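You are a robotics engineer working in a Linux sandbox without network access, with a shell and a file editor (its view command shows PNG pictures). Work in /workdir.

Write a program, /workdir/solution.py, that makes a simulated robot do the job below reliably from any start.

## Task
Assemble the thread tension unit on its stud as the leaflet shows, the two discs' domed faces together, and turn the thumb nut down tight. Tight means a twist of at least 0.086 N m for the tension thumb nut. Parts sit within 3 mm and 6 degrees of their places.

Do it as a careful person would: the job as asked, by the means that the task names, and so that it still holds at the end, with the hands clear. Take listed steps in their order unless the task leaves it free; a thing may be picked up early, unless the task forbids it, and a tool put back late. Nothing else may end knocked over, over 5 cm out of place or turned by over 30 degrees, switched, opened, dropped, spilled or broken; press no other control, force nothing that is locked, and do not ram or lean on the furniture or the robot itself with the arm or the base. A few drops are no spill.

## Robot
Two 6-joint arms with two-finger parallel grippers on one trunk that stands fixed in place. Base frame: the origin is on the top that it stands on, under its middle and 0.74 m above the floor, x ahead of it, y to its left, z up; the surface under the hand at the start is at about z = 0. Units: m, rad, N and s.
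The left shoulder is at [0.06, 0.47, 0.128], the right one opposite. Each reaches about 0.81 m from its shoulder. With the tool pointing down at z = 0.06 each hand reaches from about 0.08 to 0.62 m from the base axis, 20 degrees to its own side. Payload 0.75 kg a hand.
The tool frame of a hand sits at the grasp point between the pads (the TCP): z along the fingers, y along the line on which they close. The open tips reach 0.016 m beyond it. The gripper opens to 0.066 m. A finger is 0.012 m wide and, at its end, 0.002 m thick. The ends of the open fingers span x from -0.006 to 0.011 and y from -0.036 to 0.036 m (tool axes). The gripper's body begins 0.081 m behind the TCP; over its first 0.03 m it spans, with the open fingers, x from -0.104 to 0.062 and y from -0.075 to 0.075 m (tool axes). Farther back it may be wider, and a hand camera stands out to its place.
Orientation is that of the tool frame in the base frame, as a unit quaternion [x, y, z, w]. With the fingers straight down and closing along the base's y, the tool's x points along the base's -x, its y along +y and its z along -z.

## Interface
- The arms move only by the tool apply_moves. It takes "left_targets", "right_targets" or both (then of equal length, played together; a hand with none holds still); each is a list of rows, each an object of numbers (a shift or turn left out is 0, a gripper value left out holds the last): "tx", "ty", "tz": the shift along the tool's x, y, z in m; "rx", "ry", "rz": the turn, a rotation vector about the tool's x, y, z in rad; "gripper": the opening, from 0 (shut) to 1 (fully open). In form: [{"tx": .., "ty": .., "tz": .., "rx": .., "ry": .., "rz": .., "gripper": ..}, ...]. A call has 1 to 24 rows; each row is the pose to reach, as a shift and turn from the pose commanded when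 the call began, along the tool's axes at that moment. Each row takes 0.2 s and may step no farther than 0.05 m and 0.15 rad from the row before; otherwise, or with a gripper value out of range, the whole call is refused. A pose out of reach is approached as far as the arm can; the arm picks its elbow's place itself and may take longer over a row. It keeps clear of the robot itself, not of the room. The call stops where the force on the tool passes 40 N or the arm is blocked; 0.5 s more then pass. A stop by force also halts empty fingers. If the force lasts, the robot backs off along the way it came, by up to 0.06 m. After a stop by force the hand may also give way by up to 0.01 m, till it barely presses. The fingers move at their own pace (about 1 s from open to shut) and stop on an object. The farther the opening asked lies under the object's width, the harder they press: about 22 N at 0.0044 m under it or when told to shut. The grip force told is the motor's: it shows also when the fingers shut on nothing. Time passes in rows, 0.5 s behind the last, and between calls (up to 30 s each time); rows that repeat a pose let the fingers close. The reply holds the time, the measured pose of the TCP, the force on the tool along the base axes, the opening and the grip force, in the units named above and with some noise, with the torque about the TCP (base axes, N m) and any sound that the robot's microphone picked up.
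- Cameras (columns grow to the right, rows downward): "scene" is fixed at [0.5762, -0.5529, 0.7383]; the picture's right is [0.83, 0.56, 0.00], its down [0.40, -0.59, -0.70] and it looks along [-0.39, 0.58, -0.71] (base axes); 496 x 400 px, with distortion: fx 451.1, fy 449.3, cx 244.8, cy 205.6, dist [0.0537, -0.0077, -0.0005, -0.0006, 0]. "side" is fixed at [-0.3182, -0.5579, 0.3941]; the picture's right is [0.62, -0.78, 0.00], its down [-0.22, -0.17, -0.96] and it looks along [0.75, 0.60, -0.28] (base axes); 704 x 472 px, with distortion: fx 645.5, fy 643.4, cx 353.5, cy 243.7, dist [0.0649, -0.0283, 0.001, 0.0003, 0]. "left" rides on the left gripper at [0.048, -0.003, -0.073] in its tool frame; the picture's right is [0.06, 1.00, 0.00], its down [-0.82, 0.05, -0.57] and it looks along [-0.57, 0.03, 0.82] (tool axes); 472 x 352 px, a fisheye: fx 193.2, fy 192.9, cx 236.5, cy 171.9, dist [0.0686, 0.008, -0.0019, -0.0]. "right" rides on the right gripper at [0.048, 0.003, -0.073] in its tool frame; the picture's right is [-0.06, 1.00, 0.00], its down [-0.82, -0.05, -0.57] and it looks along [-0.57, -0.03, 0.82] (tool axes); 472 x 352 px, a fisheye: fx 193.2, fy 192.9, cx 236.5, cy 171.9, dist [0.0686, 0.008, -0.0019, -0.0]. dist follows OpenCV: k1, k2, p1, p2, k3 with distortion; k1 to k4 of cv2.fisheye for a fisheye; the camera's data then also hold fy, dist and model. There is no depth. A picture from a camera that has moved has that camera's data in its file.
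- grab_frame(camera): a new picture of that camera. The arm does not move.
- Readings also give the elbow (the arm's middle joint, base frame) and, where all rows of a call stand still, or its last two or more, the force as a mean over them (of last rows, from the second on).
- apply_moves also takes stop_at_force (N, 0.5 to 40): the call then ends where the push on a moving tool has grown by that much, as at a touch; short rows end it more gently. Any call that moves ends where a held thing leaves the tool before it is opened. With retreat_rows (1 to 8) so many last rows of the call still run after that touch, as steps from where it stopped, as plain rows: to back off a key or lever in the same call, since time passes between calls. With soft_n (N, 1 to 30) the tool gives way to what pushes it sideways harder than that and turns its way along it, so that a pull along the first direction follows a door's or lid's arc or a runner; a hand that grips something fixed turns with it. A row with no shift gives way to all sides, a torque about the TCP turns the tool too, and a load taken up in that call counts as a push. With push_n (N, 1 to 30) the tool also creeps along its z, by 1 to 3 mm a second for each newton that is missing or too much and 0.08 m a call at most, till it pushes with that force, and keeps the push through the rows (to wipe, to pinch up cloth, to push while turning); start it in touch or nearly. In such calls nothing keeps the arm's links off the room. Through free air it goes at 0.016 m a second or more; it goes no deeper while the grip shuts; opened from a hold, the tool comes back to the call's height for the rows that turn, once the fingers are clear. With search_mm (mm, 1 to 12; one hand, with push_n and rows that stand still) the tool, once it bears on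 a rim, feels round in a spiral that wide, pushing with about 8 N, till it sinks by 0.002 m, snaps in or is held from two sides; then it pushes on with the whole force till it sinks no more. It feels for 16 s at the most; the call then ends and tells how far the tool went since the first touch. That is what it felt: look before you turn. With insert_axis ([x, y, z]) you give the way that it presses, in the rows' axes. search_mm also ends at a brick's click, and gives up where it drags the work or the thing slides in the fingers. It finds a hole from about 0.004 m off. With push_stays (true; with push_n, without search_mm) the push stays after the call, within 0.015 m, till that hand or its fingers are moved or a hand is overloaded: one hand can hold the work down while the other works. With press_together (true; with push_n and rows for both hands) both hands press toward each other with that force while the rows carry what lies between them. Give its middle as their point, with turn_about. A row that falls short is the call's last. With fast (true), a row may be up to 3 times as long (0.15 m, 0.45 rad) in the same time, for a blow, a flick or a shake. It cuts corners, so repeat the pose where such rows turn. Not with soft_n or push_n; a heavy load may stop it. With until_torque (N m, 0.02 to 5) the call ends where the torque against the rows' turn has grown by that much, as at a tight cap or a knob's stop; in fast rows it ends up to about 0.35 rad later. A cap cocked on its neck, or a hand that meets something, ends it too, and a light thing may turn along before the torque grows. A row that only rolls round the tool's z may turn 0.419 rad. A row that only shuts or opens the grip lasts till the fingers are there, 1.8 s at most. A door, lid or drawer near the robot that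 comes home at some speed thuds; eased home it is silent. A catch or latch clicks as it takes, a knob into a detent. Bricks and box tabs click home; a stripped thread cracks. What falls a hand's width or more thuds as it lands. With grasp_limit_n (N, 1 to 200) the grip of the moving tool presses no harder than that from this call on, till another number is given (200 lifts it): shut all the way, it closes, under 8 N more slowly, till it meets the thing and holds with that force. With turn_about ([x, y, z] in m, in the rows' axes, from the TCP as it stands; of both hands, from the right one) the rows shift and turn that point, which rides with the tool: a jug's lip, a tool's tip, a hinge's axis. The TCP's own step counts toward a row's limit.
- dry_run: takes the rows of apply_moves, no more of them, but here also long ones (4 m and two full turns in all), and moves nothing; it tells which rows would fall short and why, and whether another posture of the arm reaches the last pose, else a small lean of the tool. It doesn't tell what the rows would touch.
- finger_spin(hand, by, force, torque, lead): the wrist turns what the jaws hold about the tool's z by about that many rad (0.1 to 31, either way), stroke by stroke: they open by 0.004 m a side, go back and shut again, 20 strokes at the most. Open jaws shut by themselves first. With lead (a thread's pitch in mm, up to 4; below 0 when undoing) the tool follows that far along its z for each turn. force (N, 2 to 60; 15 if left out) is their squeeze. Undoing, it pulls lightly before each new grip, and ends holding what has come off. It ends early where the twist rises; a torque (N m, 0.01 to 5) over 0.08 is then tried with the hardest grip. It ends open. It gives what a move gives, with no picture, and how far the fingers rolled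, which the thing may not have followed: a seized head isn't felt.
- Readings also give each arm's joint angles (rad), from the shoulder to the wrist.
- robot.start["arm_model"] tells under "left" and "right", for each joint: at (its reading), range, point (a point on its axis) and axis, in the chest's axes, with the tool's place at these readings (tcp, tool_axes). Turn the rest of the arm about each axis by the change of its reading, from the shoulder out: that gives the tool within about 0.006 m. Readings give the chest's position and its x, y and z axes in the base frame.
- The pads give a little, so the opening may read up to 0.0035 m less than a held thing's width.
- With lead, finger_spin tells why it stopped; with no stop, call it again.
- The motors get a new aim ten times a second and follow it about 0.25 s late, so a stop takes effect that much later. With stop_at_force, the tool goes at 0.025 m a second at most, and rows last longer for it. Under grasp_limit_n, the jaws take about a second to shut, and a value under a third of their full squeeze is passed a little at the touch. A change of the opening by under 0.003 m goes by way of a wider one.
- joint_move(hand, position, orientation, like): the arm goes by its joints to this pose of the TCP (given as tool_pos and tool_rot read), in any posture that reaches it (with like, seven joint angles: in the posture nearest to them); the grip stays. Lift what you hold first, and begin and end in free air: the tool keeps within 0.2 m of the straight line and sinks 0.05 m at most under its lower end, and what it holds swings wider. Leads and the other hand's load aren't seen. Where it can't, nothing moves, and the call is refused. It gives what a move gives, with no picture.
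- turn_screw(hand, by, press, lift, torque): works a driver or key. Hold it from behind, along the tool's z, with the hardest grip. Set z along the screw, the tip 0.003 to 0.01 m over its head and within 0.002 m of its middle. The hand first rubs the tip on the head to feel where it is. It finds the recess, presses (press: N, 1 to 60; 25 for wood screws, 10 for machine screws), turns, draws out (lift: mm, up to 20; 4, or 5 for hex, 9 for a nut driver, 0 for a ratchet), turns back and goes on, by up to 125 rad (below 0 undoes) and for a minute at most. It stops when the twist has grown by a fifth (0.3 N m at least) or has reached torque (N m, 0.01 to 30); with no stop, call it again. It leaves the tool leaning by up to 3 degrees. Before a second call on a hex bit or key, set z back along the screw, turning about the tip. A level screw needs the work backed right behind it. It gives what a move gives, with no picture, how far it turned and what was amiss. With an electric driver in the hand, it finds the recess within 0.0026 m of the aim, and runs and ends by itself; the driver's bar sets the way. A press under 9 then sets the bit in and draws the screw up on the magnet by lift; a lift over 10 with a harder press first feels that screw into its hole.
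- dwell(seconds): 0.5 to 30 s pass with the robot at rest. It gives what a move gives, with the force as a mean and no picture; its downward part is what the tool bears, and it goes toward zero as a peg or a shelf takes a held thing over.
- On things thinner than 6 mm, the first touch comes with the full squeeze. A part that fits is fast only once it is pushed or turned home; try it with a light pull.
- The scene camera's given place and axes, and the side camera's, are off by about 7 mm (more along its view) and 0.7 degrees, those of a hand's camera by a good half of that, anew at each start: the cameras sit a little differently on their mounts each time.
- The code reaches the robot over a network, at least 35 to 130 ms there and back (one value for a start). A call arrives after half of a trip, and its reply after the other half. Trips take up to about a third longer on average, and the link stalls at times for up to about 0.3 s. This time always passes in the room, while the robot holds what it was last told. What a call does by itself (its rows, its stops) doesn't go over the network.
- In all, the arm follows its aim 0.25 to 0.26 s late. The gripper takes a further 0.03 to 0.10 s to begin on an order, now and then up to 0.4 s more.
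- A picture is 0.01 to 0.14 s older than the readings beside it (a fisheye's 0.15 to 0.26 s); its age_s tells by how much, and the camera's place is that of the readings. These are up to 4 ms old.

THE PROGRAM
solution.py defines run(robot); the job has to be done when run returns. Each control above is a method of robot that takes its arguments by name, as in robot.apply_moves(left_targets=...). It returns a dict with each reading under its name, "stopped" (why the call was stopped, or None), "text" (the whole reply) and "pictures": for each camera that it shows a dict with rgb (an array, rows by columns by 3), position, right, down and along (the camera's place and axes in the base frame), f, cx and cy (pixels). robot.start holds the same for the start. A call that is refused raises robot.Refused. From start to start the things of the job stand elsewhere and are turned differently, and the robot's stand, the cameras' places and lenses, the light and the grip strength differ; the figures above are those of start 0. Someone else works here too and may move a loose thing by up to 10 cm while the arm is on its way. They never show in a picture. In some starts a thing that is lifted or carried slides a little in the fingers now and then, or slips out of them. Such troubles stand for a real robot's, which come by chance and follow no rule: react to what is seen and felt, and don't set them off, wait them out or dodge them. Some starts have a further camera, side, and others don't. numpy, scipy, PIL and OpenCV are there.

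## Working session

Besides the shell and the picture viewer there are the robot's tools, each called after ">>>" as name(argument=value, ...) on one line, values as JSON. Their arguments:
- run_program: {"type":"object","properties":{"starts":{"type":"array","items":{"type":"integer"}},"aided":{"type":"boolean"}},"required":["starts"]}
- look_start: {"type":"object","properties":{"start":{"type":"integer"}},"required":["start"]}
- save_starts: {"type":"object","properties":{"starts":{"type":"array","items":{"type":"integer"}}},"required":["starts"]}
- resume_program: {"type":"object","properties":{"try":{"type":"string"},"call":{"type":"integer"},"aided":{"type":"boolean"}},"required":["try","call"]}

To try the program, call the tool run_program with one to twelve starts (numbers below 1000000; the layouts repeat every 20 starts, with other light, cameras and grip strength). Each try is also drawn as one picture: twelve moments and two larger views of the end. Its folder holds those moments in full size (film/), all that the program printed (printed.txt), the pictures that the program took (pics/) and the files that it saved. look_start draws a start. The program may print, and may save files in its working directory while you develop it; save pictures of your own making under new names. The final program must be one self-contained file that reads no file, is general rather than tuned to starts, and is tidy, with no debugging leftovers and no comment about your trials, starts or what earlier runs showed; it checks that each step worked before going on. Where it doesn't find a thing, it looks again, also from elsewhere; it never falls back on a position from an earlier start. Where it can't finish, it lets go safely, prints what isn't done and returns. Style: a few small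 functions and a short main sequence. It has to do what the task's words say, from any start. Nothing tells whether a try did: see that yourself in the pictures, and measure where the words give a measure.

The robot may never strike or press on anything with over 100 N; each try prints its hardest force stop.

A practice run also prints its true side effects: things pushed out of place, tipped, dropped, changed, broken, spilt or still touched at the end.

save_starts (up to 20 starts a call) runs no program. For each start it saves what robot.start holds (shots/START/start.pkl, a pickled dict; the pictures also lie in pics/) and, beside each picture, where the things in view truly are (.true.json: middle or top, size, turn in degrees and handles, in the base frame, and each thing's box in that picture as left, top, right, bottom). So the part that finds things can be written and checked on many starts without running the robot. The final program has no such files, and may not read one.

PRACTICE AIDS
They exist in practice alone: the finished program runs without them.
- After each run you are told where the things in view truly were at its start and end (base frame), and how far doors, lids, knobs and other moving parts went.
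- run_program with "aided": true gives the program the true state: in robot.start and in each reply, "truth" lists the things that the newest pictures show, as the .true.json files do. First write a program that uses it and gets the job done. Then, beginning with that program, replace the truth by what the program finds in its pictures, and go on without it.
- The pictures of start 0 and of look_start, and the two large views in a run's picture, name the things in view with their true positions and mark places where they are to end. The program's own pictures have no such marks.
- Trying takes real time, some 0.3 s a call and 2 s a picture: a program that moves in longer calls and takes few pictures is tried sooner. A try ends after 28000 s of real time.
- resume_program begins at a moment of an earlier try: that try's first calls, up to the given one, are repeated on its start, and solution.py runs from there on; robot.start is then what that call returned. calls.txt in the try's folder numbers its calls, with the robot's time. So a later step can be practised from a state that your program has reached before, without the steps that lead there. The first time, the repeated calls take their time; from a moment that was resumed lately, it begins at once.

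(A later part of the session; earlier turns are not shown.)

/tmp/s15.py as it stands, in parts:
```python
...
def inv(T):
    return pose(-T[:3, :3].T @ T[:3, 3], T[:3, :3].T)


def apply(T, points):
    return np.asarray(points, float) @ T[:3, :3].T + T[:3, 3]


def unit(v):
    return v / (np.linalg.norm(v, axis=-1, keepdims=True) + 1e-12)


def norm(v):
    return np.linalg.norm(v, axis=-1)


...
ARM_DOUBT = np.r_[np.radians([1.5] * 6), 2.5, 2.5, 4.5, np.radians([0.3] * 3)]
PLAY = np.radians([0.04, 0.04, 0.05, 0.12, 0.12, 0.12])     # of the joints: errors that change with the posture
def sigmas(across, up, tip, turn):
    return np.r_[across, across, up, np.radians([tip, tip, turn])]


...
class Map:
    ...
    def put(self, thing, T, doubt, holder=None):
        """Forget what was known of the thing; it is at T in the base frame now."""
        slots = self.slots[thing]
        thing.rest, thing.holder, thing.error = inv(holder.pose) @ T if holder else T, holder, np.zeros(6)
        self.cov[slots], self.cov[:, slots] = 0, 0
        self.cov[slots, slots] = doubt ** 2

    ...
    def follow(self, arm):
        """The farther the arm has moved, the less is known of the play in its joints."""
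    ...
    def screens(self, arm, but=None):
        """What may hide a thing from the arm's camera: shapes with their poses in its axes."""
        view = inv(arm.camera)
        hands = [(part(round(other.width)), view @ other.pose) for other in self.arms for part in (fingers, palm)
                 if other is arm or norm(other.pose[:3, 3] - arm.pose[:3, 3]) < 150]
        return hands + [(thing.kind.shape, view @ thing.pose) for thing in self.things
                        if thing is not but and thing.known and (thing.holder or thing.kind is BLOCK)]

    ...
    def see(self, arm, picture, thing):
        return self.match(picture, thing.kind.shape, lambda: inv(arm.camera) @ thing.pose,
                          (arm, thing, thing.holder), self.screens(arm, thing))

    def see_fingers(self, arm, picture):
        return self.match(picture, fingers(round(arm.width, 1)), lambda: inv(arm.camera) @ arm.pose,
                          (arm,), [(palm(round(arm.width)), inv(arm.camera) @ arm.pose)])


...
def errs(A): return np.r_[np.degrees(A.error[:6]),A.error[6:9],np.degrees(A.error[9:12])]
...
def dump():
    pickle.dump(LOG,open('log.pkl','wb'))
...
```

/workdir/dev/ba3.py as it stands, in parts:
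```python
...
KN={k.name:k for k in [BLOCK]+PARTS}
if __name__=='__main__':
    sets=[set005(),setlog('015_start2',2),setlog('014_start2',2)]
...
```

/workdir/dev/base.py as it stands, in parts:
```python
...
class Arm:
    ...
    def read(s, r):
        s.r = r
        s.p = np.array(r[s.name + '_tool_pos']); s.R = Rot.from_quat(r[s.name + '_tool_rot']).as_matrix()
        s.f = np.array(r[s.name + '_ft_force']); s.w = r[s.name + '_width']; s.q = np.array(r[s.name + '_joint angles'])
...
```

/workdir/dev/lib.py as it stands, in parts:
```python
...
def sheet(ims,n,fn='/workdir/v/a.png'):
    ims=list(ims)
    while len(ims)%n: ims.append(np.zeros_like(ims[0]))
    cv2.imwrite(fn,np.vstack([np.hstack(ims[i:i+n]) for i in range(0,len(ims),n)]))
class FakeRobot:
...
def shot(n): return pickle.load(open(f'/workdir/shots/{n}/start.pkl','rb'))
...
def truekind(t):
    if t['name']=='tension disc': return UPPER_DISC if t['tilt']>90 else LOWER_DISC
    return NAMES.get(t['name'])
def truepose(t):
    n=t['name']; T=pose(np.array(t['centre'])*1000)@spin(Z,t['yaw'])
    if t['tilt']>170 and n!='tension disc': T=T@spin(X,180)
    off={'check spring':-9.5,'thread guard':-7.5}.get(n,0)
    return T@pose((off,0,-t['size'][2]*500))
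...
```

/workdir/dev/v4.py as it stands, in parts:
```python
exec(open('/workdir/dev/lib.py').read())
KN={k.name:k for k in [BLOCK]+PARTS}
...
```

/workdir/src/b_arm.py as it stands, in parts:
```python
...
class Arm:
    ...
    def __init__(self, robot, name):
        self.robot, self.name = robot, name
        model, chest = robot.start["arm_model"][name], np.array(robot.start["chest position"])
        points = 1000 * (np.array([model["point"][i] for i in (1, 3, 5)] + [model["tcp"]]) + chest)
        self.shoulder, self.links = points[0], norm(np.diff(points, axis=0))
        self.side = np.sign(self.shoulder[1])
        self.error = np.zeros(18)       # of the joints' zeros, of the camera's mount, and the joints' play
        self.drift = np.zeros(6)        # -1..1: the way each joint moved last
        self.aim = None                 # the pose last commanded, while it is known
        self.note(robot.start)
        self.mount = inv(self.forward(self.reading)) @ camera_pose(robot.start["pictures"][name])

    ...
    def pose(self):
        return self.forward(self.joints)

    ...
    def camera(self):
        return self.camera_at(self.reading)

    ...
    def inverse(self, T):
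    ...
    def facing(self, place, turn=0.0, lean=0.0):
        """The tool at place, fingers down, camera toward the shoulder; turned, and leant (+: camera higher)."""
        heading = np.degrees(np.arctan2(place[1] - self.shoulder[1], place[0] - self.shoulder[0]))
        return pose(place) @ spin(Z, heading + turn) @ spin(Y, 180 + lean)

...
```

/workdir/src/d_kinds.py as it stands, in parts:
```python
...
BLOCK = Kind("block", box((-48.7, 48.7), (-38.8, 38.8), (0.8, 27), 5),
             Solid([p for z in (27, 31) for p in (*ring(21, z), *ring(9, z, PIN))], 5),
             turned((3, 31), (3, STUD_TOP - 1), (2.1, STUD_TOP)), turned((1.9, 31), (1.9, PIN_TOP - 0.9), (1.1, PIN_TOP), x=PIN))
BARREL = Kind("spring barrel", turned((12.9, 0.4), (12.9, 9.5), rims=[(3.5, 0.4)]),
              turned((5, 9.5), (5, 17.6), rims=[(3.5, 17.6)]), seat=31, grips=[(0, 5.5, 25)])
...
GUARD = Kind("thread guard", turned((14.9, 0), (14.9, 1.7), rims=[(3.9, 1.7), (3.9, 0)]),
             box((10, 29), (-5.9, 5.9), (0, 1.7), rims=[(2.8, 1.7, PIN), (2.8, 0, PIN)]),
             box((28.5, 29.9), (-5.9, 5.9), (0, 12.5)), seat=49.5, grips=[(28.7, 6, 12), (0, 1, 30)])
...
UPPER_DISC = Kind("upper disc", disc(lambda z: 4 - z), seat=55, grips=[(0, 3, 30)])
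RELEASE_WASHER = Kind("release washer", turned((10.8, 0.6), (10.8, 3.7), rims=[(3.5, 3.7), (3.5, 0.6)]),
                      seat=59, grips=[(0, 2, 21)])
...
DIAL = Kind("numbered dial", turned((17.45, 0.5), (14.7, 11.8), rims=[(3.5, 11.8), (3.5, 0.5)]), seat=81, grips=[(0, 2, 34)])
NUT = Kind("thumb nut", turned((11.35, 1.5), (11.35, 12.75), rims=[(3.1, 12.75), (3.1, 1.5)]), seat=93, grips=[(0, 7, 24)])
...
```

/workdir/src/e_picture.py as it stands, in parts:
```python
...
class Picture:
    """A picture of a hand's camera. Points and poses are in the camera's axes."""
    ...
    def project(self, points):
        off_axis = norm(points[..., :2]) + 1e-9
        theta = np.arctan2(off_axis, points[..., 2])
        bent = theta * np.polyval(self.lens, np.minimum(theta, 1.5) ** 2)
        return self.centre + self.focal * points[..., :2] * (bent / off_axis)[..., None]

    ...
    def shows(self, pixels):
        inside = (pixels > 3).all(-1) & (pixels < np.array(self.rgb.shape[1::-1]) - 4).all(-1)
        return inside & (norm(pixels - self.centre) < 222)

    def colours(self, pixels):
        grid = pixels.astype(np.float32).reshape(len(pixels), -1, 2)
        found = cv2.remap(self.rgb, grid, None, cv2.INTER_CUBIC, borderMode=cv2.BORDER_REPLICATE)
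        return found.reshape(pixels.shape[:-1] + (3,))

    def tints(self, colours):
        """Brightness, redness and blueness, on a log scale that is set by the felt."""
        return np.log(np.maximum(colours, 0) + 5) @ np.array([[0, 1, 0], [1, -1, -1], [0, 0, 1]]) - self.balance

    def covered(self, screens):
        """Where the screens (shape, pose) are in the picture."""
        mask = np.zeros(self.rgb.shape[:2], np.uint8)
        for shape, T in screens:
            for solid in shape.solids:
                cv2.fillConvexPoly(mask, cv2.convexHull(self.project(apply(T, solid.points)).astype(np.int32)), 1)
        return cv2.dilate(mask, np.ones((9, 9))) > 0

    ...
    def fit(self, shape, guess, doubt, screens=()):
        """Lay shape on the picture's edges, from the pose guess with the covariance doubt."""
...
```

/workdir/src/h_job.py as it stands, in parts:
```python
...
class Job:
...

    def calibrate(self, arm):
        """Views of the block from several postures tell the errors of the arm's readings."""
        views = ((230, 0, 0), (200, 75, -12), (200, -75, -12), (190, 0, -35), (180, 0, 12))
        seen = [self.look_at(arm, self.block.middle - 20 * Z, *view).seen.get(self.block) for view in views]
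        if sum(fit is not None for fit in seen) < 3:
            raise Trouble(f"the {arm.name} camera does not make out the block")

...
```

>>> run_program(starts=[101,103,105,106,110,115,117,118], aided=true)

```text
start 101: the program ran to its end; ended at 266 s after 106 calls; force stops 0; side effects: none; picture: runs/019_start101/film.png
truly, at the start (base frame, m): tension stud block middle [0.317, 0.028, 0.064], turned 122.0 degrees; spring barrel middle [0.306, 0.267, 0.021], turned 131.0 degrees; check spring middle [0.274, 0.205, 0.025], turned 0.0 degrees; thread guard middle [0.18, 0.018, 0.014], turned 6.0 degrees; tension disc middle [0.355, 0.14, 0.023], turned -90.0 degrees; tension disc middle [0.355, 0.22, 0.023], turned -90.0 degrees; release washer middle [0.265, -0.145, 0.023], turned -90.0 degrees; beehive spring middle [0.441, -0.148, 0.019], turned 45.0 degrees; stop washer middle [0.265, -0.3, 0.023], turned -90.0 degrees; numbered dial middle [0.355, -0.16, 0.018], turned -90.0 degrees; tension thumb nut middle [0.204, -0.146, 0.019], turned 28.0 degrees; tension unit board middle [0.35, -0.01, 0.014], turned -90.0 degrees; tension unit leaflet middle [0.605, -0.01, 0.133], turned -90.0 degrees; blue shorts middle [0.296, -0.545, 0.031]; grey mending basket middle [0.31, -0.544, 0.03], turned -90.0 degrees
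truly, at the end (base frame, m): tension stud block middle [0.317, 0.028, 0.064], turned 122.0 degrees; spring barrel middle [0.306, 0.267, 0.021], turned 131.0 degrees; check spring middle [0.274, 0.205, 0.025], turned 0.0 degrees; thread guard middle [0.18, 0.018, 0.014], turned 6.0 degrees; tension disc middle [0.355, 0.14, 0.023], turned -90.0 degrees; tension disc middle [0.355, 0.22, 0.023], turned -90.0 degrees; release washer middle [0.265, -0.145, 0.023], turned -90.0 degrees; beehive spring middle [0.441, -0.148, 0.019], turned 45.0 degrees; stop washer middle [0.265, -0.3, 0.023], turned -90.0 degrees; numbered dial middle [0.355, -0.16, 0.018], turned -90.0 degrees; tension thumb nut middle [0.204, -0.146, 0.019], turned 28.0 degrees; blue shorts middle [0.296, -0.545, 0.031]; red t-shirt middle [0.315, 0.526, 0.036]; grey mending basket middle [0.31, -0.544, 0.03], turned -90.0 degrees; cream mending basket middle [0.31, 0.524, 0.03], turned -90.0 degrees; tension unit board middle [0.35, -0.01, 0.014], turned -90.0 degrees
[316.91  26.49  20.45] 0.4308240953130178 T[317, 28, 64] y122 t0 [1.52 2.31 1.93 0.23 0.23 0.38]

start 103: the program ran to its end; ended at 261 s after 106 calls; force stops 0; side effects: none; picture: runs/019_start103/film.png
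truly, at the start (base frame, m): tension stud block middle [0.403, 0.053, 0.064], turned 178.0 degrees; spring barrel middle [0.211, 0.031, 0.021], turned -117.0 degrees; check spring middle [0.274, 0.205, 0.025], turned 0.0 degrees; thread guard middle [0.184, 0.213, 0.013], turned -115.0 degrees; tension disc middle [0.355, 0.14, 0.023], turned -90.0 degrees; tension disc middle [0.355, 0.22, 0.023], turned -90.0 degrees; release washer middle [0.265, -0.145, 0.023], turned -90.0 degrees; beehive spring middle [0.205, -0.065, 0.019], turned -75.0 degrees; stop washer middle [0.265, -0.3, 0.023], turned -90.0 degrees; numbered dial middle [0.355, -0.16, 0.018], turned -90.0 degrees; tension thumb nut middle [0.3, -0.092, 0.019], turned 6.0 degrees; tension unit board middle [0.35, -0.01, 0.014], turned -90.0 degrees; tension unit leaflet middle [0.605, -0.01, 0.133], turned -90.0 degrees; blue shorts middle [0.296, -0.545, 0.031]; grey mending basket middle [0.31, -0.544, 0.03], turned -90.0 degrees
truly, at the end (base frame, m): tension stud block middle [0.403, 0.053, 0.064], turned 178.0 degrees; spring barrel middle [0.211, 0.031, 0.021], turned -117.0 degrees; check spring middle [0.274, 0.205, 0.025], turned 0.0 degrees; thread guard middle [0.184, 0.213, 0.013], turned -115.0 degrees; tension disc middle [0.355, 0.14, 0.023], turned -90.0 degrees; tension disc middle [0.355, 0.22, 0.023], turned -90.0 degrees; release washer middle [0.265, -0.145, 0.023], turned -90.0 degrees; beehive spring middle [0.205, -0.065, 0.019], turned -75.0 degrees; stop washer middle [0.265, -0.3, 0.023], turned -90.0 degrees; numbered dial middle [0.355, -0.16, 0.018], turned -90.0 degrees; tension thumb nut middle [0.3, -0.092, 0.019], turned 6.0 degrees; blue shorts middle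 [0.296, -0.545, 0.031]; grey mending basket middle [0.31, -0.544, 0.03], turned -90.0 degrees; tension unit board middle [0.35, -0.01, 0.014], turned -90.0 degrees; cream mending basket middle [0.31, 0.524, 0.03], turned -90.0 degrees; folded blue shorts middle [0.07, -0.722, 0.023], turned -90.0 degrees
[398.08  53.87  14.4 ] 0.518399812935925 T[403, 53, 64] y178 t0 [1.79 1.58 2.36 0.24 0.28 0.39]

start 105: the program ran to its end; ended at 263 s after 106 calls; force stops 0; side effects: none; picture: runs/019_start105/film.png
truly, at the start (base frame, m): tension stud block middle [0.449, 0.012, 0.064], turned -94.0 degrees; spring barrel middle [0.213, 0.188, 0.021], turned -152.0 degrees; check spring middle [0.274, 0.205, 0.025], turned 0.0 degrees; thread guard middle [0.2, 0.322, 0.019], turned -61.0 degrees; tension disc middle [0.355, 0.14, 0.023], turned -90.0 degrees; tension disc middle [0.355, 0.22, 0.023], turned -90.0 degrees; release washer middle [0.265, -0.145, 0.023], turned -90.0 degrees; beehive spring middle [0.165, 0.063, 0.007], turned 130.0 degrees; stop washer middle [0.265, -0.3, 0.023], turned -90.0 degrees; numbered dial middle [0.355, -0.16, 0.018], turned -90.0 degrees; tension thumb nut middle [0.436, -0.142, 0.019], turned -86.0 degrees; tension unit board middle [0.35, -0.01, 0.014], turned -90.0 degrees; tension unit leaflet middle [0.609, 0.077, 0.133], turned -90.0 degrees; blue shorts middle [0.296, -0.545, 0.031]
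truly, at the end (base frame, m): tension stud block middle [0.449, 0.012, 0.064], turned -94.0 degrees; spring barrel middle [0.213, 0.188, 0.021], turned -152.0 degrees; check spring middle [0.274, 0.205, 0.025], turned 0.0 degrees; thread guard middle [0.2, 0.322, 0.019], turned -61.0 degrees; tension disc middle [0.355, 0.14, 0.023], turned -90.0 degrees; tension disc middle [0.355, 0.22, 0.023], turned -90.0 degrees; release washer middle [0.265, -0.145, 0.023], turned -90.0 degrees; beehive spring middle [0.165, 0.063, 0.007], turned 130.0 degrees; stop washer middle [0.265, -0.3, 0.023], turned -90.0 degrees; numbered dial middle [0.355, -0.16, 0.018], turned -90.0 degrees; tension thumb nut middle [0.436, -0.142, 0.019], turned -86.0 degrees; red t-shirt middle [0.315, 0.525, 0.036]; cream mending basket middle [0.31, 0.524, 0.03], turned -90.0 degrees; blue shorts middle [0.296, -0.545, 0.031]; grey mending basket middle [0.31, -0.544, 0.03], turned -90.0 degrees; tension unit board middle [0.35, -0.01, 0.014], turned -90.0 degrees
[446.17  10.69  12.27] 0.0883819090520114 T[449, 12, 64] y-94 t0 [1.95 2.19 2.61 0.31 0.27 0.42]

start 106: the program ran to its end; ended at 268 s after 106 calls; force stops 0; side effects: none; picture: runs/019_start106/film.png
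truly, at the start (base frame, m): tension stud block middle [0.424, -0.005, 0.064], turned -92.0 degrees; spring barrel middle [0.169, -0.157, 0.01], turned -160.0 degrees; check spring middle [0.274, 0.205, 0.025], turned 0.0 degrees; thread guard middle [0.154, 0.086, 0.007], turned 32.0 degrees; tension disc middle [0.355, 0.14, 0.023], turned -90.0 degrees; tension disc middle [0.355, 0.22, 0.023], turned -90.0 degrees; release washer middle [0.265, -0.145, 0.023], turned -90.0 degrees; beehive spring middle [0.266, 0.072, 0.019], turned -137.0 degrees; stop washer middle [0.265, -0.3, 0.023], turned -90.0 degrees; numbered dial middle [0.355, -0.16, 0.018], turned -90.0 degrees; tension thumb nut middle [0.248, -0.058, 0.019], turned -171.0 degrees; tension unit board middle [0.35, -0.01, 0.014], turned -90.0 degrees; tension unit leaflet middle [0.617, 0.013, 0.133], turned -88.0 degrees; red t-shirt middle [0.315, 0.526, 0.036]; cream mending basket middle [0.31, 0.524, 0.03], turned -90.0 degrees
truly, at the end (base frame, m): tension stud block middle [0.424, -0.005, 0.064], turned -92.0 degrees; spring barrel middle [0.169, -0.157, 0.01], turned -160.0 degrees; check spring middle [0.274, 0.205, 0.025], turned 0.0 degrees; thread guard middle [0.154, 0.086, 0.007], turned 32.0 degrees; tension disc middle [0.355, 0.14, 0.023], turned -90.0 degrees; tension disc middle [0.355, 0.22, 0.023], turned -90.0 degrees; release washer middle [0.265, -0.145, 0.023], turned -90.0 degrees; beehive spring middle [0.266, 0.072, 0.019], turned -137.0 degrees; stop washer middle [0.265, -0.3, 0.023], turned -90.0 degrees; numbered dial middle [0.355, -0.16, 0.018], turned -90.0 degrees; tension thumb nut middle [0.248, -0.058, 0.019], turned -171.0 degrees; blue shorts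 middle [0.296, -0.545, 0.031]; tension unit board middle [0.35, -0.01, 0.014], turned -90.0 degrees; grey mending basket middle [0.31, -0.544, 0.03], turned -90.0 degrees; red t-shirt middle [0.315, 0.526, 0.036]; cream mending basket middle [0.31, 0.524, 0.03], turned -90.0 degrees
[413.68  -7.97   7.4 ] 0.9530866680500273 T[424, -5, 64] y-92 t0 [2.02 2.28 2.42 0.28 0.26 0.42]

start 110: the program ran to its end; ended at 262 s after 107 calls; force stops 0; side effects: none; picture: runs/019_start110/film.png
truly, at the start (base frame, m): tension stud block middle [0.24, 0.044, 0.064], turned -131.0 degrees; spring barrel middle [0.368, -0.066, 0.021], turned -89.0 degrees; check spring middle [0.274, 0.205, 0.025], turned 0.0 degrees; thread guard middle [0.339, 0.285, 0.019], turned -140.0 degrees; tension disc middle [0.355, 0.14, 0.023], turned -90.0 degrees; tension disc middle [0.355, 0.22, 0.023], turned -90.0 degrees; release washer middle [0.265, -0.145, 0.023], turned -90.0 degrees; beehive spring middle [0.197, -0.231, 0.019], turned -134.0 degrees; stop washer middle [0.265, -0.3, 0.023], turned -90.0 degrees; numbered dial middle [0.355, -0.16, 0.018], turned -90.0 degrees; tension thumb nut middle [0.184, -0.166, 0.009], turned 81.0 degrees; tension unit board middle [0.35, -0.01, 0.014], turned -90.0 degrees; tension unit leaflet middle [0.605, -0.01, 0.133], turned -90.0 degrees; blue shorts middle [0.296, -0.545, 0.031]; grey mending basket middle [0.31, -0.544, 0.03], turned -90.0 degrees
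truly, at the end (base frame, m): tension stud block middle [0.24, 0.044, 0.064], turned -131.0 degrees; spring barrel middle [0.368, -0.066, 0.021], turned -89.0 degrees; check spring middle [0.274, 0.205, 0.025], turned 0.0 degrees; thread guard middle [0.339, 0.285, 0.019], turned -140.0 degrees; tension disc middle [0.355, 0.14, 0.023], turned -90.0 degrees; tension disc middle [0.355, 0.22, 0.023], turned -90.0 degrees; release washer middle [0.265, -0.145, 0.023], turned -90.0 degrees; beehive spring middle [0.197, -0.231, 0.019], turned -134.0 degrees; stop washer middle [0.265, -0.3, 0.023], turned -90.0 degrees; numbered dial middle [0.355, -0.16, 0.018], turned -90.0 degrees; tension thumb nut middle [0.184, -0.166, 0.009], turned 81.0 degrees; red t-shirt middle [0.315, 0.525, 0.036]; cream mending basket middle [0.31, 0.524, 0.03], turned -90.0 degrees; blue shorts middle [0.296, -0.545, 0.031]; grey mending basket middle [0.31, -0.544, 0.03], turned -90.0 degrees; tension unit board middle [0.35, -0.01, 0.014], turned -90.0 degrees
[239.4   45.59   3.45] 2.0459823109252033 T[240, 44, 64] y-131 t0 [1.65 1.51 1.71 0.22 0.21 0.33]

start 115: the program ran to its end; ended at 271 s after 106 calls; force stops 0; side effects: none; picture: runs/019_start115/film.png
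truly, at the start (base frame, m): tension stud block middle [0.408, -0.01, 0.064], turned -109.0 degrees; spring barrel middle [0.283, 0.162, 0.021], turned -151.0 degrees; check spring middle [0.274, 0.205, 0.025], turned 0.0 degrees; thread guard middle [0.115, 0.012, 0.007], turned 178.0 degrees; tension disc middle [0.355, 0.14, 0.023], turned -90.0 degrees; tension disc middle [0.355, 0.22, 0.023], turned -90.0 degrees; release washer middle [0.265, -0.145, 0.023], turned -90.0 degrees; beehive spring middle [0.172, -0.267, 0.007], turned -175.0 degrees; stop washer middle [0.265, -0.3, 0.023], turned -90.0 degrees; numbered dial middle [0.355, -0.16, 0.018], turned -90.0 degrees; tension thumb nut middle [0.147, -0.212, 0.007], turned 112.0 degrees; tension unit board middle [0.35, -0.01, 0.014], turned -90.0 degrees; tension unit leaflet middle [0.62, 0.028, 0.133], turned -91.0 degrees
truly, at the end (base frame, m): tension stud block middle [0.408, -0.01, 0.064], turned -109.0 degrees; spring barrel middle [0.283, 0.162, 0.021], turned -151.0 degrees; check spring middle [0.274, 0.205, 0.025], turned 0.0 degrees; thread guard middle [0.115, 0.012, 0.007], turned 178.0 degrees; tension disc middle [0.355, 0.14, 0.023], turned -90.0 degrees; tension disc middle [0.355, 0.22, 0.023], turned -90.0 degrees; release washer middle [0.265, -0.145, 0.023], turned -90.0 degrees; beehive spring middle [0.172, -0.267, 0.007], turned -175.0 degrees; stop washer middle [0.265, -0.3, 0.023], turned -90.0 degrees; numbered dial middle [0.355, -0.16, 0.018], turned -90.0 degrees; tension thumb nut middle [0.147, -0.212, 0.007], turned 112.0 degrees; red t-shirt middle [0.315, 0.526, 0.036]; cream mending basket middle [0.31, 0.524, 0.03], turned -90.0 degrees; blue shorts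 middle [0.296, -0.545, 0.031]; grey mending basket middle [0.31, -0.544, 0.03], turned -90.0 degrees; tension unit board middle [0.35, -0.01, 0.014], turned -90.0 degrees
[399.86 -12.88  -4.06] 3.0386382692047817 T[408, -10, 64] y-109 t0 [2.1  2.34 2.29 0.26 0.25 0.43]

start 117: the program ran to its end; ended at 262 s after 106 calls; force stops 0; side effects: none; picture: runs/019_start117/film.png
truly, at the start (base frame, m): tension stud block middle [0.345, -0.033, 0.064], turned -12.0 degrees; spring barrel middle [0.453, 0.235, 0.021], turned -87.0 degrees; check spring middle [0.274, 0.205, 0.025], turned 0.0 degrees; thread guard middle [0.188, 0.271, 0.014], turned -103.0 degrees; tension disc middle [0.355, 0.14, 0.023], turned -90.0 degrees; tension disc middle [0.355, 0.22, 0.023], turned -90.0 degrees; release washer middle [0.265, -0.145, 0.023], turned -90.0 degrees; beehive spring middle [0.222, -0.294, 0.019], turned 57.0 degrees; stop washer middle [0.265, -0.3, 0.023], turned -90.0 degrees; numbered dial middle [0.355, -0.16, 0.018], turned -90.0 degrees; tension thumb nut middle [0.199, -0.096, 0.019], turned -145.0 degrees; tension unit board middle [0.35, -0.01, 0.014], turned -90.0 degrees; tension unit leaflet middle [0.617, -0.001, 0.133], turned -91.0 degrees; blue shorts middle [0.296, -0.545, 0.031]; grey mending basket middle [0.31, -0.544, 0.03], turned -90.0 degrees
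truly, at the end (base frame, m): tension stud block middle [0.345, -0.033, 0.064], turned -12.0 degrees; spring barrel middle [0.398, 0.192, 0.021], turned -77.0 degrees; check spring middle [0.274, 0.205, 0.025], turned 0.0 degrees; thread guard middle [0.188, 0.271, 0.014], turned -103.0 degrees; tension disc middle [0.355, 0.14, 0.023], turned -90.0 degrees; tension disc middle [0.355, 0.22, 0.023], turned -90.0 degrees; release washer middle [0.265, -0.145, 0.023], turned -90.0 degrees; beehive spring middle [0.222, -0.294, 0.019], turned 57.0 degrees; stop washer middle [0.265, -0.3, 0.023], turned -90.0 degrees; numbered dial middle [0.355, -0.16, 0.018], turned -90.0 degrees; tension thumb nut middle [0.199, -0.096, 0.019], turned -145.0 degrees; blue shorts middle [0.296, -0.545, 0.031]; grey mending basket middle [0.31, -0.544, 0.03], turned -90.0 degrees; red t-shirt middle [0.315, 0.525, 0.036]; cream mending basket middle [0.31, 0.524, 0.03], turned -90.0 degrees; tension unit board middle [0.35, -0.01, 0.014], turned -90.0 degrees
[345.98 -32.54  18.37] 0.34914646085307 T[345, -33, 64] y-12 t0 [2.18 1.54 2.05 0.23 0.24 0.39]

start 118: the program ran to its end; ended at 265 s after 107 calls; force stops 0; side effects: none; picture: runs/019_start118/film.png
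truly, at the start (base frame, m): tension stud block middle [0.175, -0.2, 0.061], turned -102.0 degrees; spring barrel middle [0.383, 0.08, 0.021], turned -138.0 degrees; check spring middle [0.274, 0.205, 0.025], turned 0.0 degrees; thread guard middle [0.108, 0.178, 0.007], turned 117.0 degrees; tension disc middle [0.355, 0.14, 0.023], turned -90.0 degrees; tension disc middle [0.355, 0.22, 0.023], turned -90.0 degrees; release washer middle [0.265, -0.145, 0.023], turned -90.0 degrees; beehive spring middle [0.179, 0.06, 0.007], turned 66.0 degrees; stop washer middle [0.265, -0.3, 0.023], turned -90.0 degrees; numbered dial middle [0.355, -0.16, 0.018], turned -90.0 degrees; tension thumb nut middle [0.221, -0.043, 0.019], turned 42.0 degrees; tension unit board middle [0.35, -0.01, 0.014], turned -90.0 degrees; blue shorts middle [0.296, -0.545, 0.031]; grey mending basket middle [0.31, -0.544, 0.03], turned -90.0 degrees; tension unit leaflet middle [0.611, 0.006, 0.133], turned -90.0 degrees
truly, at the end (base frame, m): tension stud block middle [0.175, -0.2, 0.061], turned -102.0 degrees; spring barrel middle [0.383, 0.08, 0.021], turned -138.0 degrees; check spring middle [0.274, 0.205, 0.025], turned 0.0 degrees; thread guard middle [0.108, 0.178, 0.007], turned 117.0 degrees; tension disc middle [0.355, 0.14, 0.023], turned -90.0 degrees; tension disc middle [0.355, 0.22, 0.023], turned -90.0 degrees; release washer middle [0.265, -0.145, 0.023], turned -90.0 degrees; beehive spring middle [0.179, 0.06, 0.007], turned 66.0 degrees; stop washer middle [0.265, -0.3, 0.023], turned -90.0 degrees; numbered dial middle [0.355, -0.16, 0.018], turned -90.0 degrees; tension thumb nut middle [0.221, -0.043, 0.019], turned 42.0 degrees; blue shorts middle [0.296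, -0.545, 0.031]; tension unit board middle [0.35, -0.01, 0.014], turned -90.0 degrees; grey mending basket middle [0.31, -0.544, 0.03], turned -90.0 degrees; red t-shirt middle [0.315, 0.525, 0.036]; cream mending basket middle [0.31, 0.524, 0.03], turned -90.0 degrees
[ 181.18 -198.73    9.62] 11.017130074358603 T[175, -200, 61] y-102 t12 [1.38 2.48 2.25 0.26 0.25 0.37]
```

>>> save_starts(starts=[101,103,105,106,110,115,117,118])

```text
shots/101: start.pkl, pics/000_scene.true.json, pics/000_right.true.json, pics/000_left.true.json, pics/000_side.true.json
shots/103: start.pkl, pics/000_scene.true.json, pics/000_right.true.json, pics/000_left.true.json, pics/000_side.true.json
shots/105: start.pkl, pics/000_scene.true.json, pics/000_right.true.json, pics/000_left.true.json, pics/000_side.true.json
shots/106: start.pkl, pics/000_scene.true.json, pics/000_right.true.json, pics/000_left.true.json, pics/000_side.true.json
shots/110: start.pkl, pics/000_scene.true.json, pics/000_right.true.json, pics/000_left.true.json, pics/000_side.true.json
shots/115: start.pkl, pics/000_scene.true.json, pics/000_right.true.json, pics/000_left.true.json, pics/000_side.true.json
shots/117: start.pkl, pics/000_scene.true.json, pics/000_right.true.json, pics/000_left.true.json, pics/000_side.true.json
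shots/118: start.pkl, pics/000_scene.true.json, pics/000_right.true.json, pics/000_left.true.json, pics/000_side.true.json
```

```bash
cd /workdir; cat > dev/cal.py <<'E'
exec(open('/workdir/dev/lib.py').read())
STARTS=[101,103,105,106,110,115,117,118]
import functools
@functools.lru_cache(None)
def load(n,run='019'):
    log=pickle.load(open(f'/workdir/runs/{run}_start{n}/log.pkl','rb'))
    for l in log: l['P']=Picture(l['pic'])
    return log
def arm_at(J,l):
    A=[a for a in J.arms if a.name==l['arm']][0]; A.reading=l['reading']; A.width=l['w']; return A
def truths(l): return {truekind(t):t for t in l['truth'] if truekind(t)}
def newjob(n):
    st=shot(n); J=Job(FakeRobot(st))
    for A in J.arms: J.map.see_fingers(A,Picture(st['pictures'][A.name]))
    return J
def replay(J,ls):
    sh=[]
    for l in ls:
        A=arm_at(J,l); J.map.follow(A); f=J.map.see(A,l['P'],J.block) if norm(J.block.middle-A.camera[:3,3])<400 else None; sh.append(f.share if f else 0)
    return np.array(sh)
def judge(J,log):
    E=[]
    for l in log:
        if not l['tag'].startswith('id'): continue
        A=arm_at(J,l); A.error[12:]=0
        for k,t in truths(l).items():
            if k.name in l['tag'] and t['tilt'] in (0,180) and k in(BARREL,NUT,DIAL,RELEASE_WASHER,GUARD,UPPER_DISC):
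                T=truepose(t); f=l['P'].fit(k.shape,inv(A.camera)@T,np.diag(sigmas(5,5,2,2)**2),J.map.screens(A))
                if f.share>.6: E.append((A.camera@f.pose)[:3,3]-T[:3,3])
    E=np.array(E); return E
if __name__=='__main__':
  for n in STARTS:
    log=load(n); cal=[l for l in log if 'calibrate' in l['tag']]; t=truths(cal[0])[BLOCK]; sv=[l for l in log if l['tag']=='survey']
    if t['tilt']: continue
    for mode in ('level','level+sv','twice'):
        J=newjob(n); J.map.put(J.block,truepose(t)@pose((3,-3,0)),sigmas(10,.1,.1,3))
        sh=replay(J,cal)
        if mode!='level': sh=replay(J,sv)
        if mode=='twice':
            for A in J.arms: s=J.map.slots[A]; J.map.cov[s]=0; J.map.cov[:,s]=0; J.map.cov[s,s]=np.r_[ARM_DOUBT,PLAY]**2/4
            J.map.put(J.block,J.block.pose,sigmas(5,.1,.1,1)); sh=replay(J,cal+sv)
        E=judge(J,log); print(n,mode,J.block.pose[:2,3]-truepose(t)[:2,3],'mean',E.mean(0),'max',abs(E).max(0),len(E),sh[:10] if mode=='level' else '')
E
time python3 dev/cal.py
```

```text
101 level [2.27 2.83] mean [ 1.12  2.22 -0.04] max [5.4  3.76 2.52] 6 [0.93 0.86 0.89 0.82 0.79 0.   0.71 0.   0.   0.61]
101 level+sv [ 0.06 -0.74] mean [ 0.23 -2.62  0.97] max [1.87 4.82 2.22] 8 
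101 twice [-0.93 -0.93] mean [-0.47 -1.72  0.46] max [2.89 2.63 1.9 ] 8 
103 level [-7.02  0.48] mean [-5.8  -0.36 -0.62] max [7.11 1.22 2.21] 4 [0.66 0.76 0.87 0.79 0.79 0.   0.69 0.78 0.74 0.  ]
103 level+sv [-7.32 -0.54] mean [-5.96 -1.28 -0.4 ] max [7.25 2.72 1.72] 4 
103 twice [-5.32 -1.19] mean [-4.15 -1.7  -1.34] max [4.83 3.54 2.37] 4 
105 level [-1.57 -1.76] mean [-0.1  -1.45 -1.17] max [0.57 2.13 2.49] 5 [0.81 0.77 0.83 0.78 0.65 0.79 0.86 0.   0.83 0.79]
105 level+sv [-1.47 -1.13] mean [ 0.28 -1.5  -0.79] max [0.85 2.09 2.07] 5 
105 twice [-1.35 -0.9 ] mean [ 0.47 -1.57  0.28] max [1.12 2.64 2.98] 5 
106 level [-6.03 -1.89] mean [-5.25 -3.26  0.25] max [6.35 5.4  0.98] 5 [0.69 0.7  0.81 0.79 0.57 0.   0.77 0.   0.82 0.72]
106 level+sv [-4.98 -1.01] mean [-4.94 -1.91  0.84] max [7.05 4.98 4.25] 6 
106 twice [-5.16 -1.03] mean [-4.64 -2.1   0.23] max [5.69 5.17 0.97] 6 
110 level [-3.38  1.31] mean [-2.93  0.87 -2.19] max [3.49 1.84 3.26] 6 [0.9  0.85 0.87 0.75 0.93 0.7  0.   0.77 0.73 0.72]
110 level+sv [-4.18  1.16] mean [-3.59  0.84 -2.  ] max [4.31 2.13 2.82] 7 
110 twice [-5.54  1.02] mean [-4.22  0.55 -2.24] max [5.21 2.8  2.71] 6 
115 level [-0.16  1.17] mean [-1.13  1.42 -0.41] max [3.63 3.3  3.33] 8 [0.93 0.73 0.83 0.68 0.82 0.   0.82 0.   0.85 0.79]
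115 level+sv [-3.73 -0.  ] mean [-3.54  0.26 -0.84] max [5.1  2.43 2.93] 8 
115 twice [-4.33 -0.41] mean [-3.83  0.38 -1.53] max [4.84 2.46 3.1 ] 8 
117 level [ 2.5  -0.49] mean [ 2.31 -0.04 -0.43] max [3.17 0.64 1.76] 7 [0.89 0.77 0.8  0.78 0.84 0.   0.93 0.86 0.89 0.74]
117 level+sv [0.11 0.22] mean [ 0.19 -0.02 -0.45] max [1.05 0.56 2.11] 6 
117 twice [-0.69  0.34] mean [-0.21  0.12 -0.77] max [0.78 0.7  2.37] 7 
real	2m8.263s
user	1m58.030s
sys	0m8.436s
```

```bash
cd /workdir; python3 - <<'E'
s=open('dev/cal.py').read()
s=s.replace("    A=[a for a in J.arms if a.name==l['arm']][0]; A.reading","    for a in J.arms: a.reading=a.inverse(a.facing((250,430*a.side,230)))\n    A=[a for a in J.arms if a.name==l['arm']][0]; A.reading")
s=s.replace("('level','level+sv','twice')","('level','twice')").replace("sh[:10] if mode=='level' else '')","sh[:10] if mode=='level' else [errs(A)[:9].round(1) for A in J.arms])")
open('dev/cal.py','w').write(s)
E
time OMP_NUM_THREADS=1 python3 dev/cal.py; python3 -c "
import pickle
for n in (101,103,106,110): s=pickle.load(open(f'/workdir/shots/{n}/start.pkl','rb')); print(s['chest position'],s['chest axes'][0],s['arm_model']['left']['point'][1])"
```

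```text
101 level [2.73 1.41] mean [ 0.97  1.27 -0.57] max [5.79 2.35 3.66] 6 [0.93 0.86 0.89 0.82 0.79 0.87 0.69 0.68 0.   0.74]
101 twice [-0.23 -1.91] mean [-0.1  -2.26 -0.38] max [1.6  3.08 1.52] 8 [array([ 1. , -0.5,  0.4, -3.4, -0.1,  1.6,  2.5,  0. ,  6.1]), array([ 0.1, -0.5,  0.1, -0.4,  0.3,  4.2, -1.5, -4.4, -7.3])]
103 level [-3.3  -0.99] mean [-2.92 -1.86 -1.23] max [3.41 3.29 1.77] 4 [0.66 0.76 0.87 0.79 0.79 0.71 0.88 0.83 0.78 0.87]
103 twice [-4.82 -0.92] mean [-3.85 -1.53 -1.51] max [4.32 3.13 2.52] 4 [array([ 0.9, -0.2,  0.2, -2.6,  1. , -0.9, -1.1, -0.9, -0.2]), array([ 1.1,  0.4, -0.1, -2.9,  0.5,  2.1,  3.7,  3.1, -8.1])]
105 level [-2.9  -0.82] mean [-1.49  0.07 -1.13] max [2.23 0.66 2.55] 5 [0.81 0.77 0.83 0.78 0.65 0.73 0.82 0.84 0.84 0.8 ]
105 twice [-1.85 -0.61] mean [-0.44 -0.62 -0.73] max [1.   1.53 2.25] 5 [array([-0.7,  0.6, -0.5,  1.6,  0.3,  1.7,  1.6, -2.4, -3.3]), array([ 0.4,  0.7, -0.6, -1.1,  0.5,  4.2,  0.6,  3.6, -1. ])]
106 level [-6.21 -1.88] mean [-6.03 -2.79  0.61] max [7.72 4.87 4.31] 6 [0.69 0.7  0.81 0.79 0.57 0.69 0.76 0.67 0.8  0.71]
106 twice [-4.87 -0.98] mean [-4.99 -1.71  1.15] max [6.68 5.07 4.04] 5 [array([ 0.6,  0.5, -0.5, -1.5,  2.4,  3.6, -2.6,  0.7,  2.5]), array([ 1.5,  0.4, -0.3, -3.7,  0.5, -0.7,  3. ,  2.2,  4.1])]
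110 level [-1.79  1.04] mean [-1.95  0.99 -2.28] max [2.62 1.28 3.92] 5 [0.9  0.85 0.87 0.75 0.93 0.7  0.61 0.76 0.72 0.71]
110 twice [-5.29  1.23] mean [-4.35  0.82 -2.59] max [5.15 2.86 3.64] 6 [array([-1.1, -0. ,  0. ,  2.4,  0.8, -1.7, -0.1, -1. ,  3.2]), array([ 0.1,  0.5, -0.3,  0.1,  1.2,  4.6,  1. , -1.9,  5.4])]
115 level [0.27 0.47] mean [-0.95  0.84 -0.89] max [3.32 2.61 3.24] 8 [0.93 0.73 0.83 0.68 0.82 0.9  0.83 0.86 0.85 0.78]
115 twice [-3.73 -1.37] mean [-3.57 -0.56 -1.03] max [4.95 2.04 3.14] 8 [array([ 0.3, -0.5,  0.4, -2.3, -0.2, -1.4,  2.1,  1.3, -3.7]), array([-0.4, -0.4,  0.6,  0.4,  1.1, -2.2, -2.9, -2.5,  6.1])]
117 level [ 4.93 -2.24] mean [ 4.46 -0.9  -0.47] max [5.63 1.77 1.8 ] 7 [0.89 0.77 0.8  0.78 0.84 0.86 0.93 0.85 0.86 0.78]
117 twice [ 0.18 -0.49] mean [ 0.57 -0.28 -0.9 ] max [1.2  0.6  2.38] 7 [array([ 0.1, -0.1, -0.1, -0.1,  0. , -3.7,  1.9, -0.2, -3.7]), array([-0.5, -0.3,  0. ,  0.9,  0.3, -0.7,  3.4, -7.7, -2.5])]
[-0.0003, 0.0, 0.1279] [1.0, 0.0004, 0.0] [0.06, 0.47, 0.0]
[-0.0, 0.0001, 0.1279] [1.0, 0.0, 0.0] [0.06, 0.47, 0.0]
[-0.0, 0.0, 0.1281] [1.0, 0.0004, 0.0] [0.06, 0.47, 0.0]
[0.0002, 0.0, 0.1279] [1.0, 0.0, 0.0] [0.06, 0.47, 0.0]
real	1m21.033s
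user	1m13.946s
sys	0m7.021s
```

```bash
cd /workdir; cat > dev/sv.py <<'E'
exec(open('/workdir/dev/cal.py').read().split("if __name__")[0])
def calibrated(n):
    fn=f'/tmp/cal{n}.pkl'; J=newjob(n); import os
    if not os.path.exists(fn):
        log=load(n); cal=[l for l in log if 'calibrate' in l['tag']]; t=truths(cal[0])[BLOCK]
        J.map.put(J.block,truepose(t),sigmas(10,.1,.1,3) if not t['tilt'] else sigmas(10,5,10,5)); replay(J,cal+[l for l in log if l['tag']=='survey'][6:])
        pickle.dump(([a.error for a in J.arms],J.block.pose,J.map.cov),open(fn,'wb'))
    e,B,cov=pickle.load(open(fn,'rb')); J.map.put(J.block,B,sigmas(1,1,1,1)); J.map.cov=cov
    for a,x in zip(J.arms,e): a.error=x; a.error[12:]=0
    return J
E
cat > /tmp/a.py <<'E'
exec(open('/workdir/dev/sv.py').read())
GRID=np.stack(np.meshgrid(np.arange(40,510,2.),np.arange(-410,410,2.),[10.],indexing='ij'),-1)[:,:,0]
ims=[]
for n in (101,106,110,115,117,118):
    J=calibrated(n); W=0; C=0; 
    for l in load(n):
        if l['tag']!='survey': continue
        A=arm_at(J,l); p=l['P']; cam=A.camera; uv=p.project(apply(inv(cam),GRID)); cov=p.covered(J.map.screens(A))
        w=p.shows(uv)*unit(cam[:3,3]-GRID)[...,2]**12*(1-cv2.remap(cov.astype(np.float32),uv.astype(np.float32),None,1))
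        W=W+w; C=C+w[...,None]*p.tints(p.colours(uv))
    C/=W[...,None]+1e-9
    rgb=np.exp(np.stack([C[...,0]+C[...,2],C[...,0],C[...,0]+C[...,1]],-1))*120
    ims.append((rgb*(W>.01)[...,None]).clip(0,255).astype(np.uint8)[::-1,::-1])
sheet([cv2.resize(i,None,fx=1.5,fy=1.5) for i in ims],3)
E
time python3 /tmp/a.py
```

```text
real	0m54.468s
user	0m47.966s
sys	0m4.878s
```

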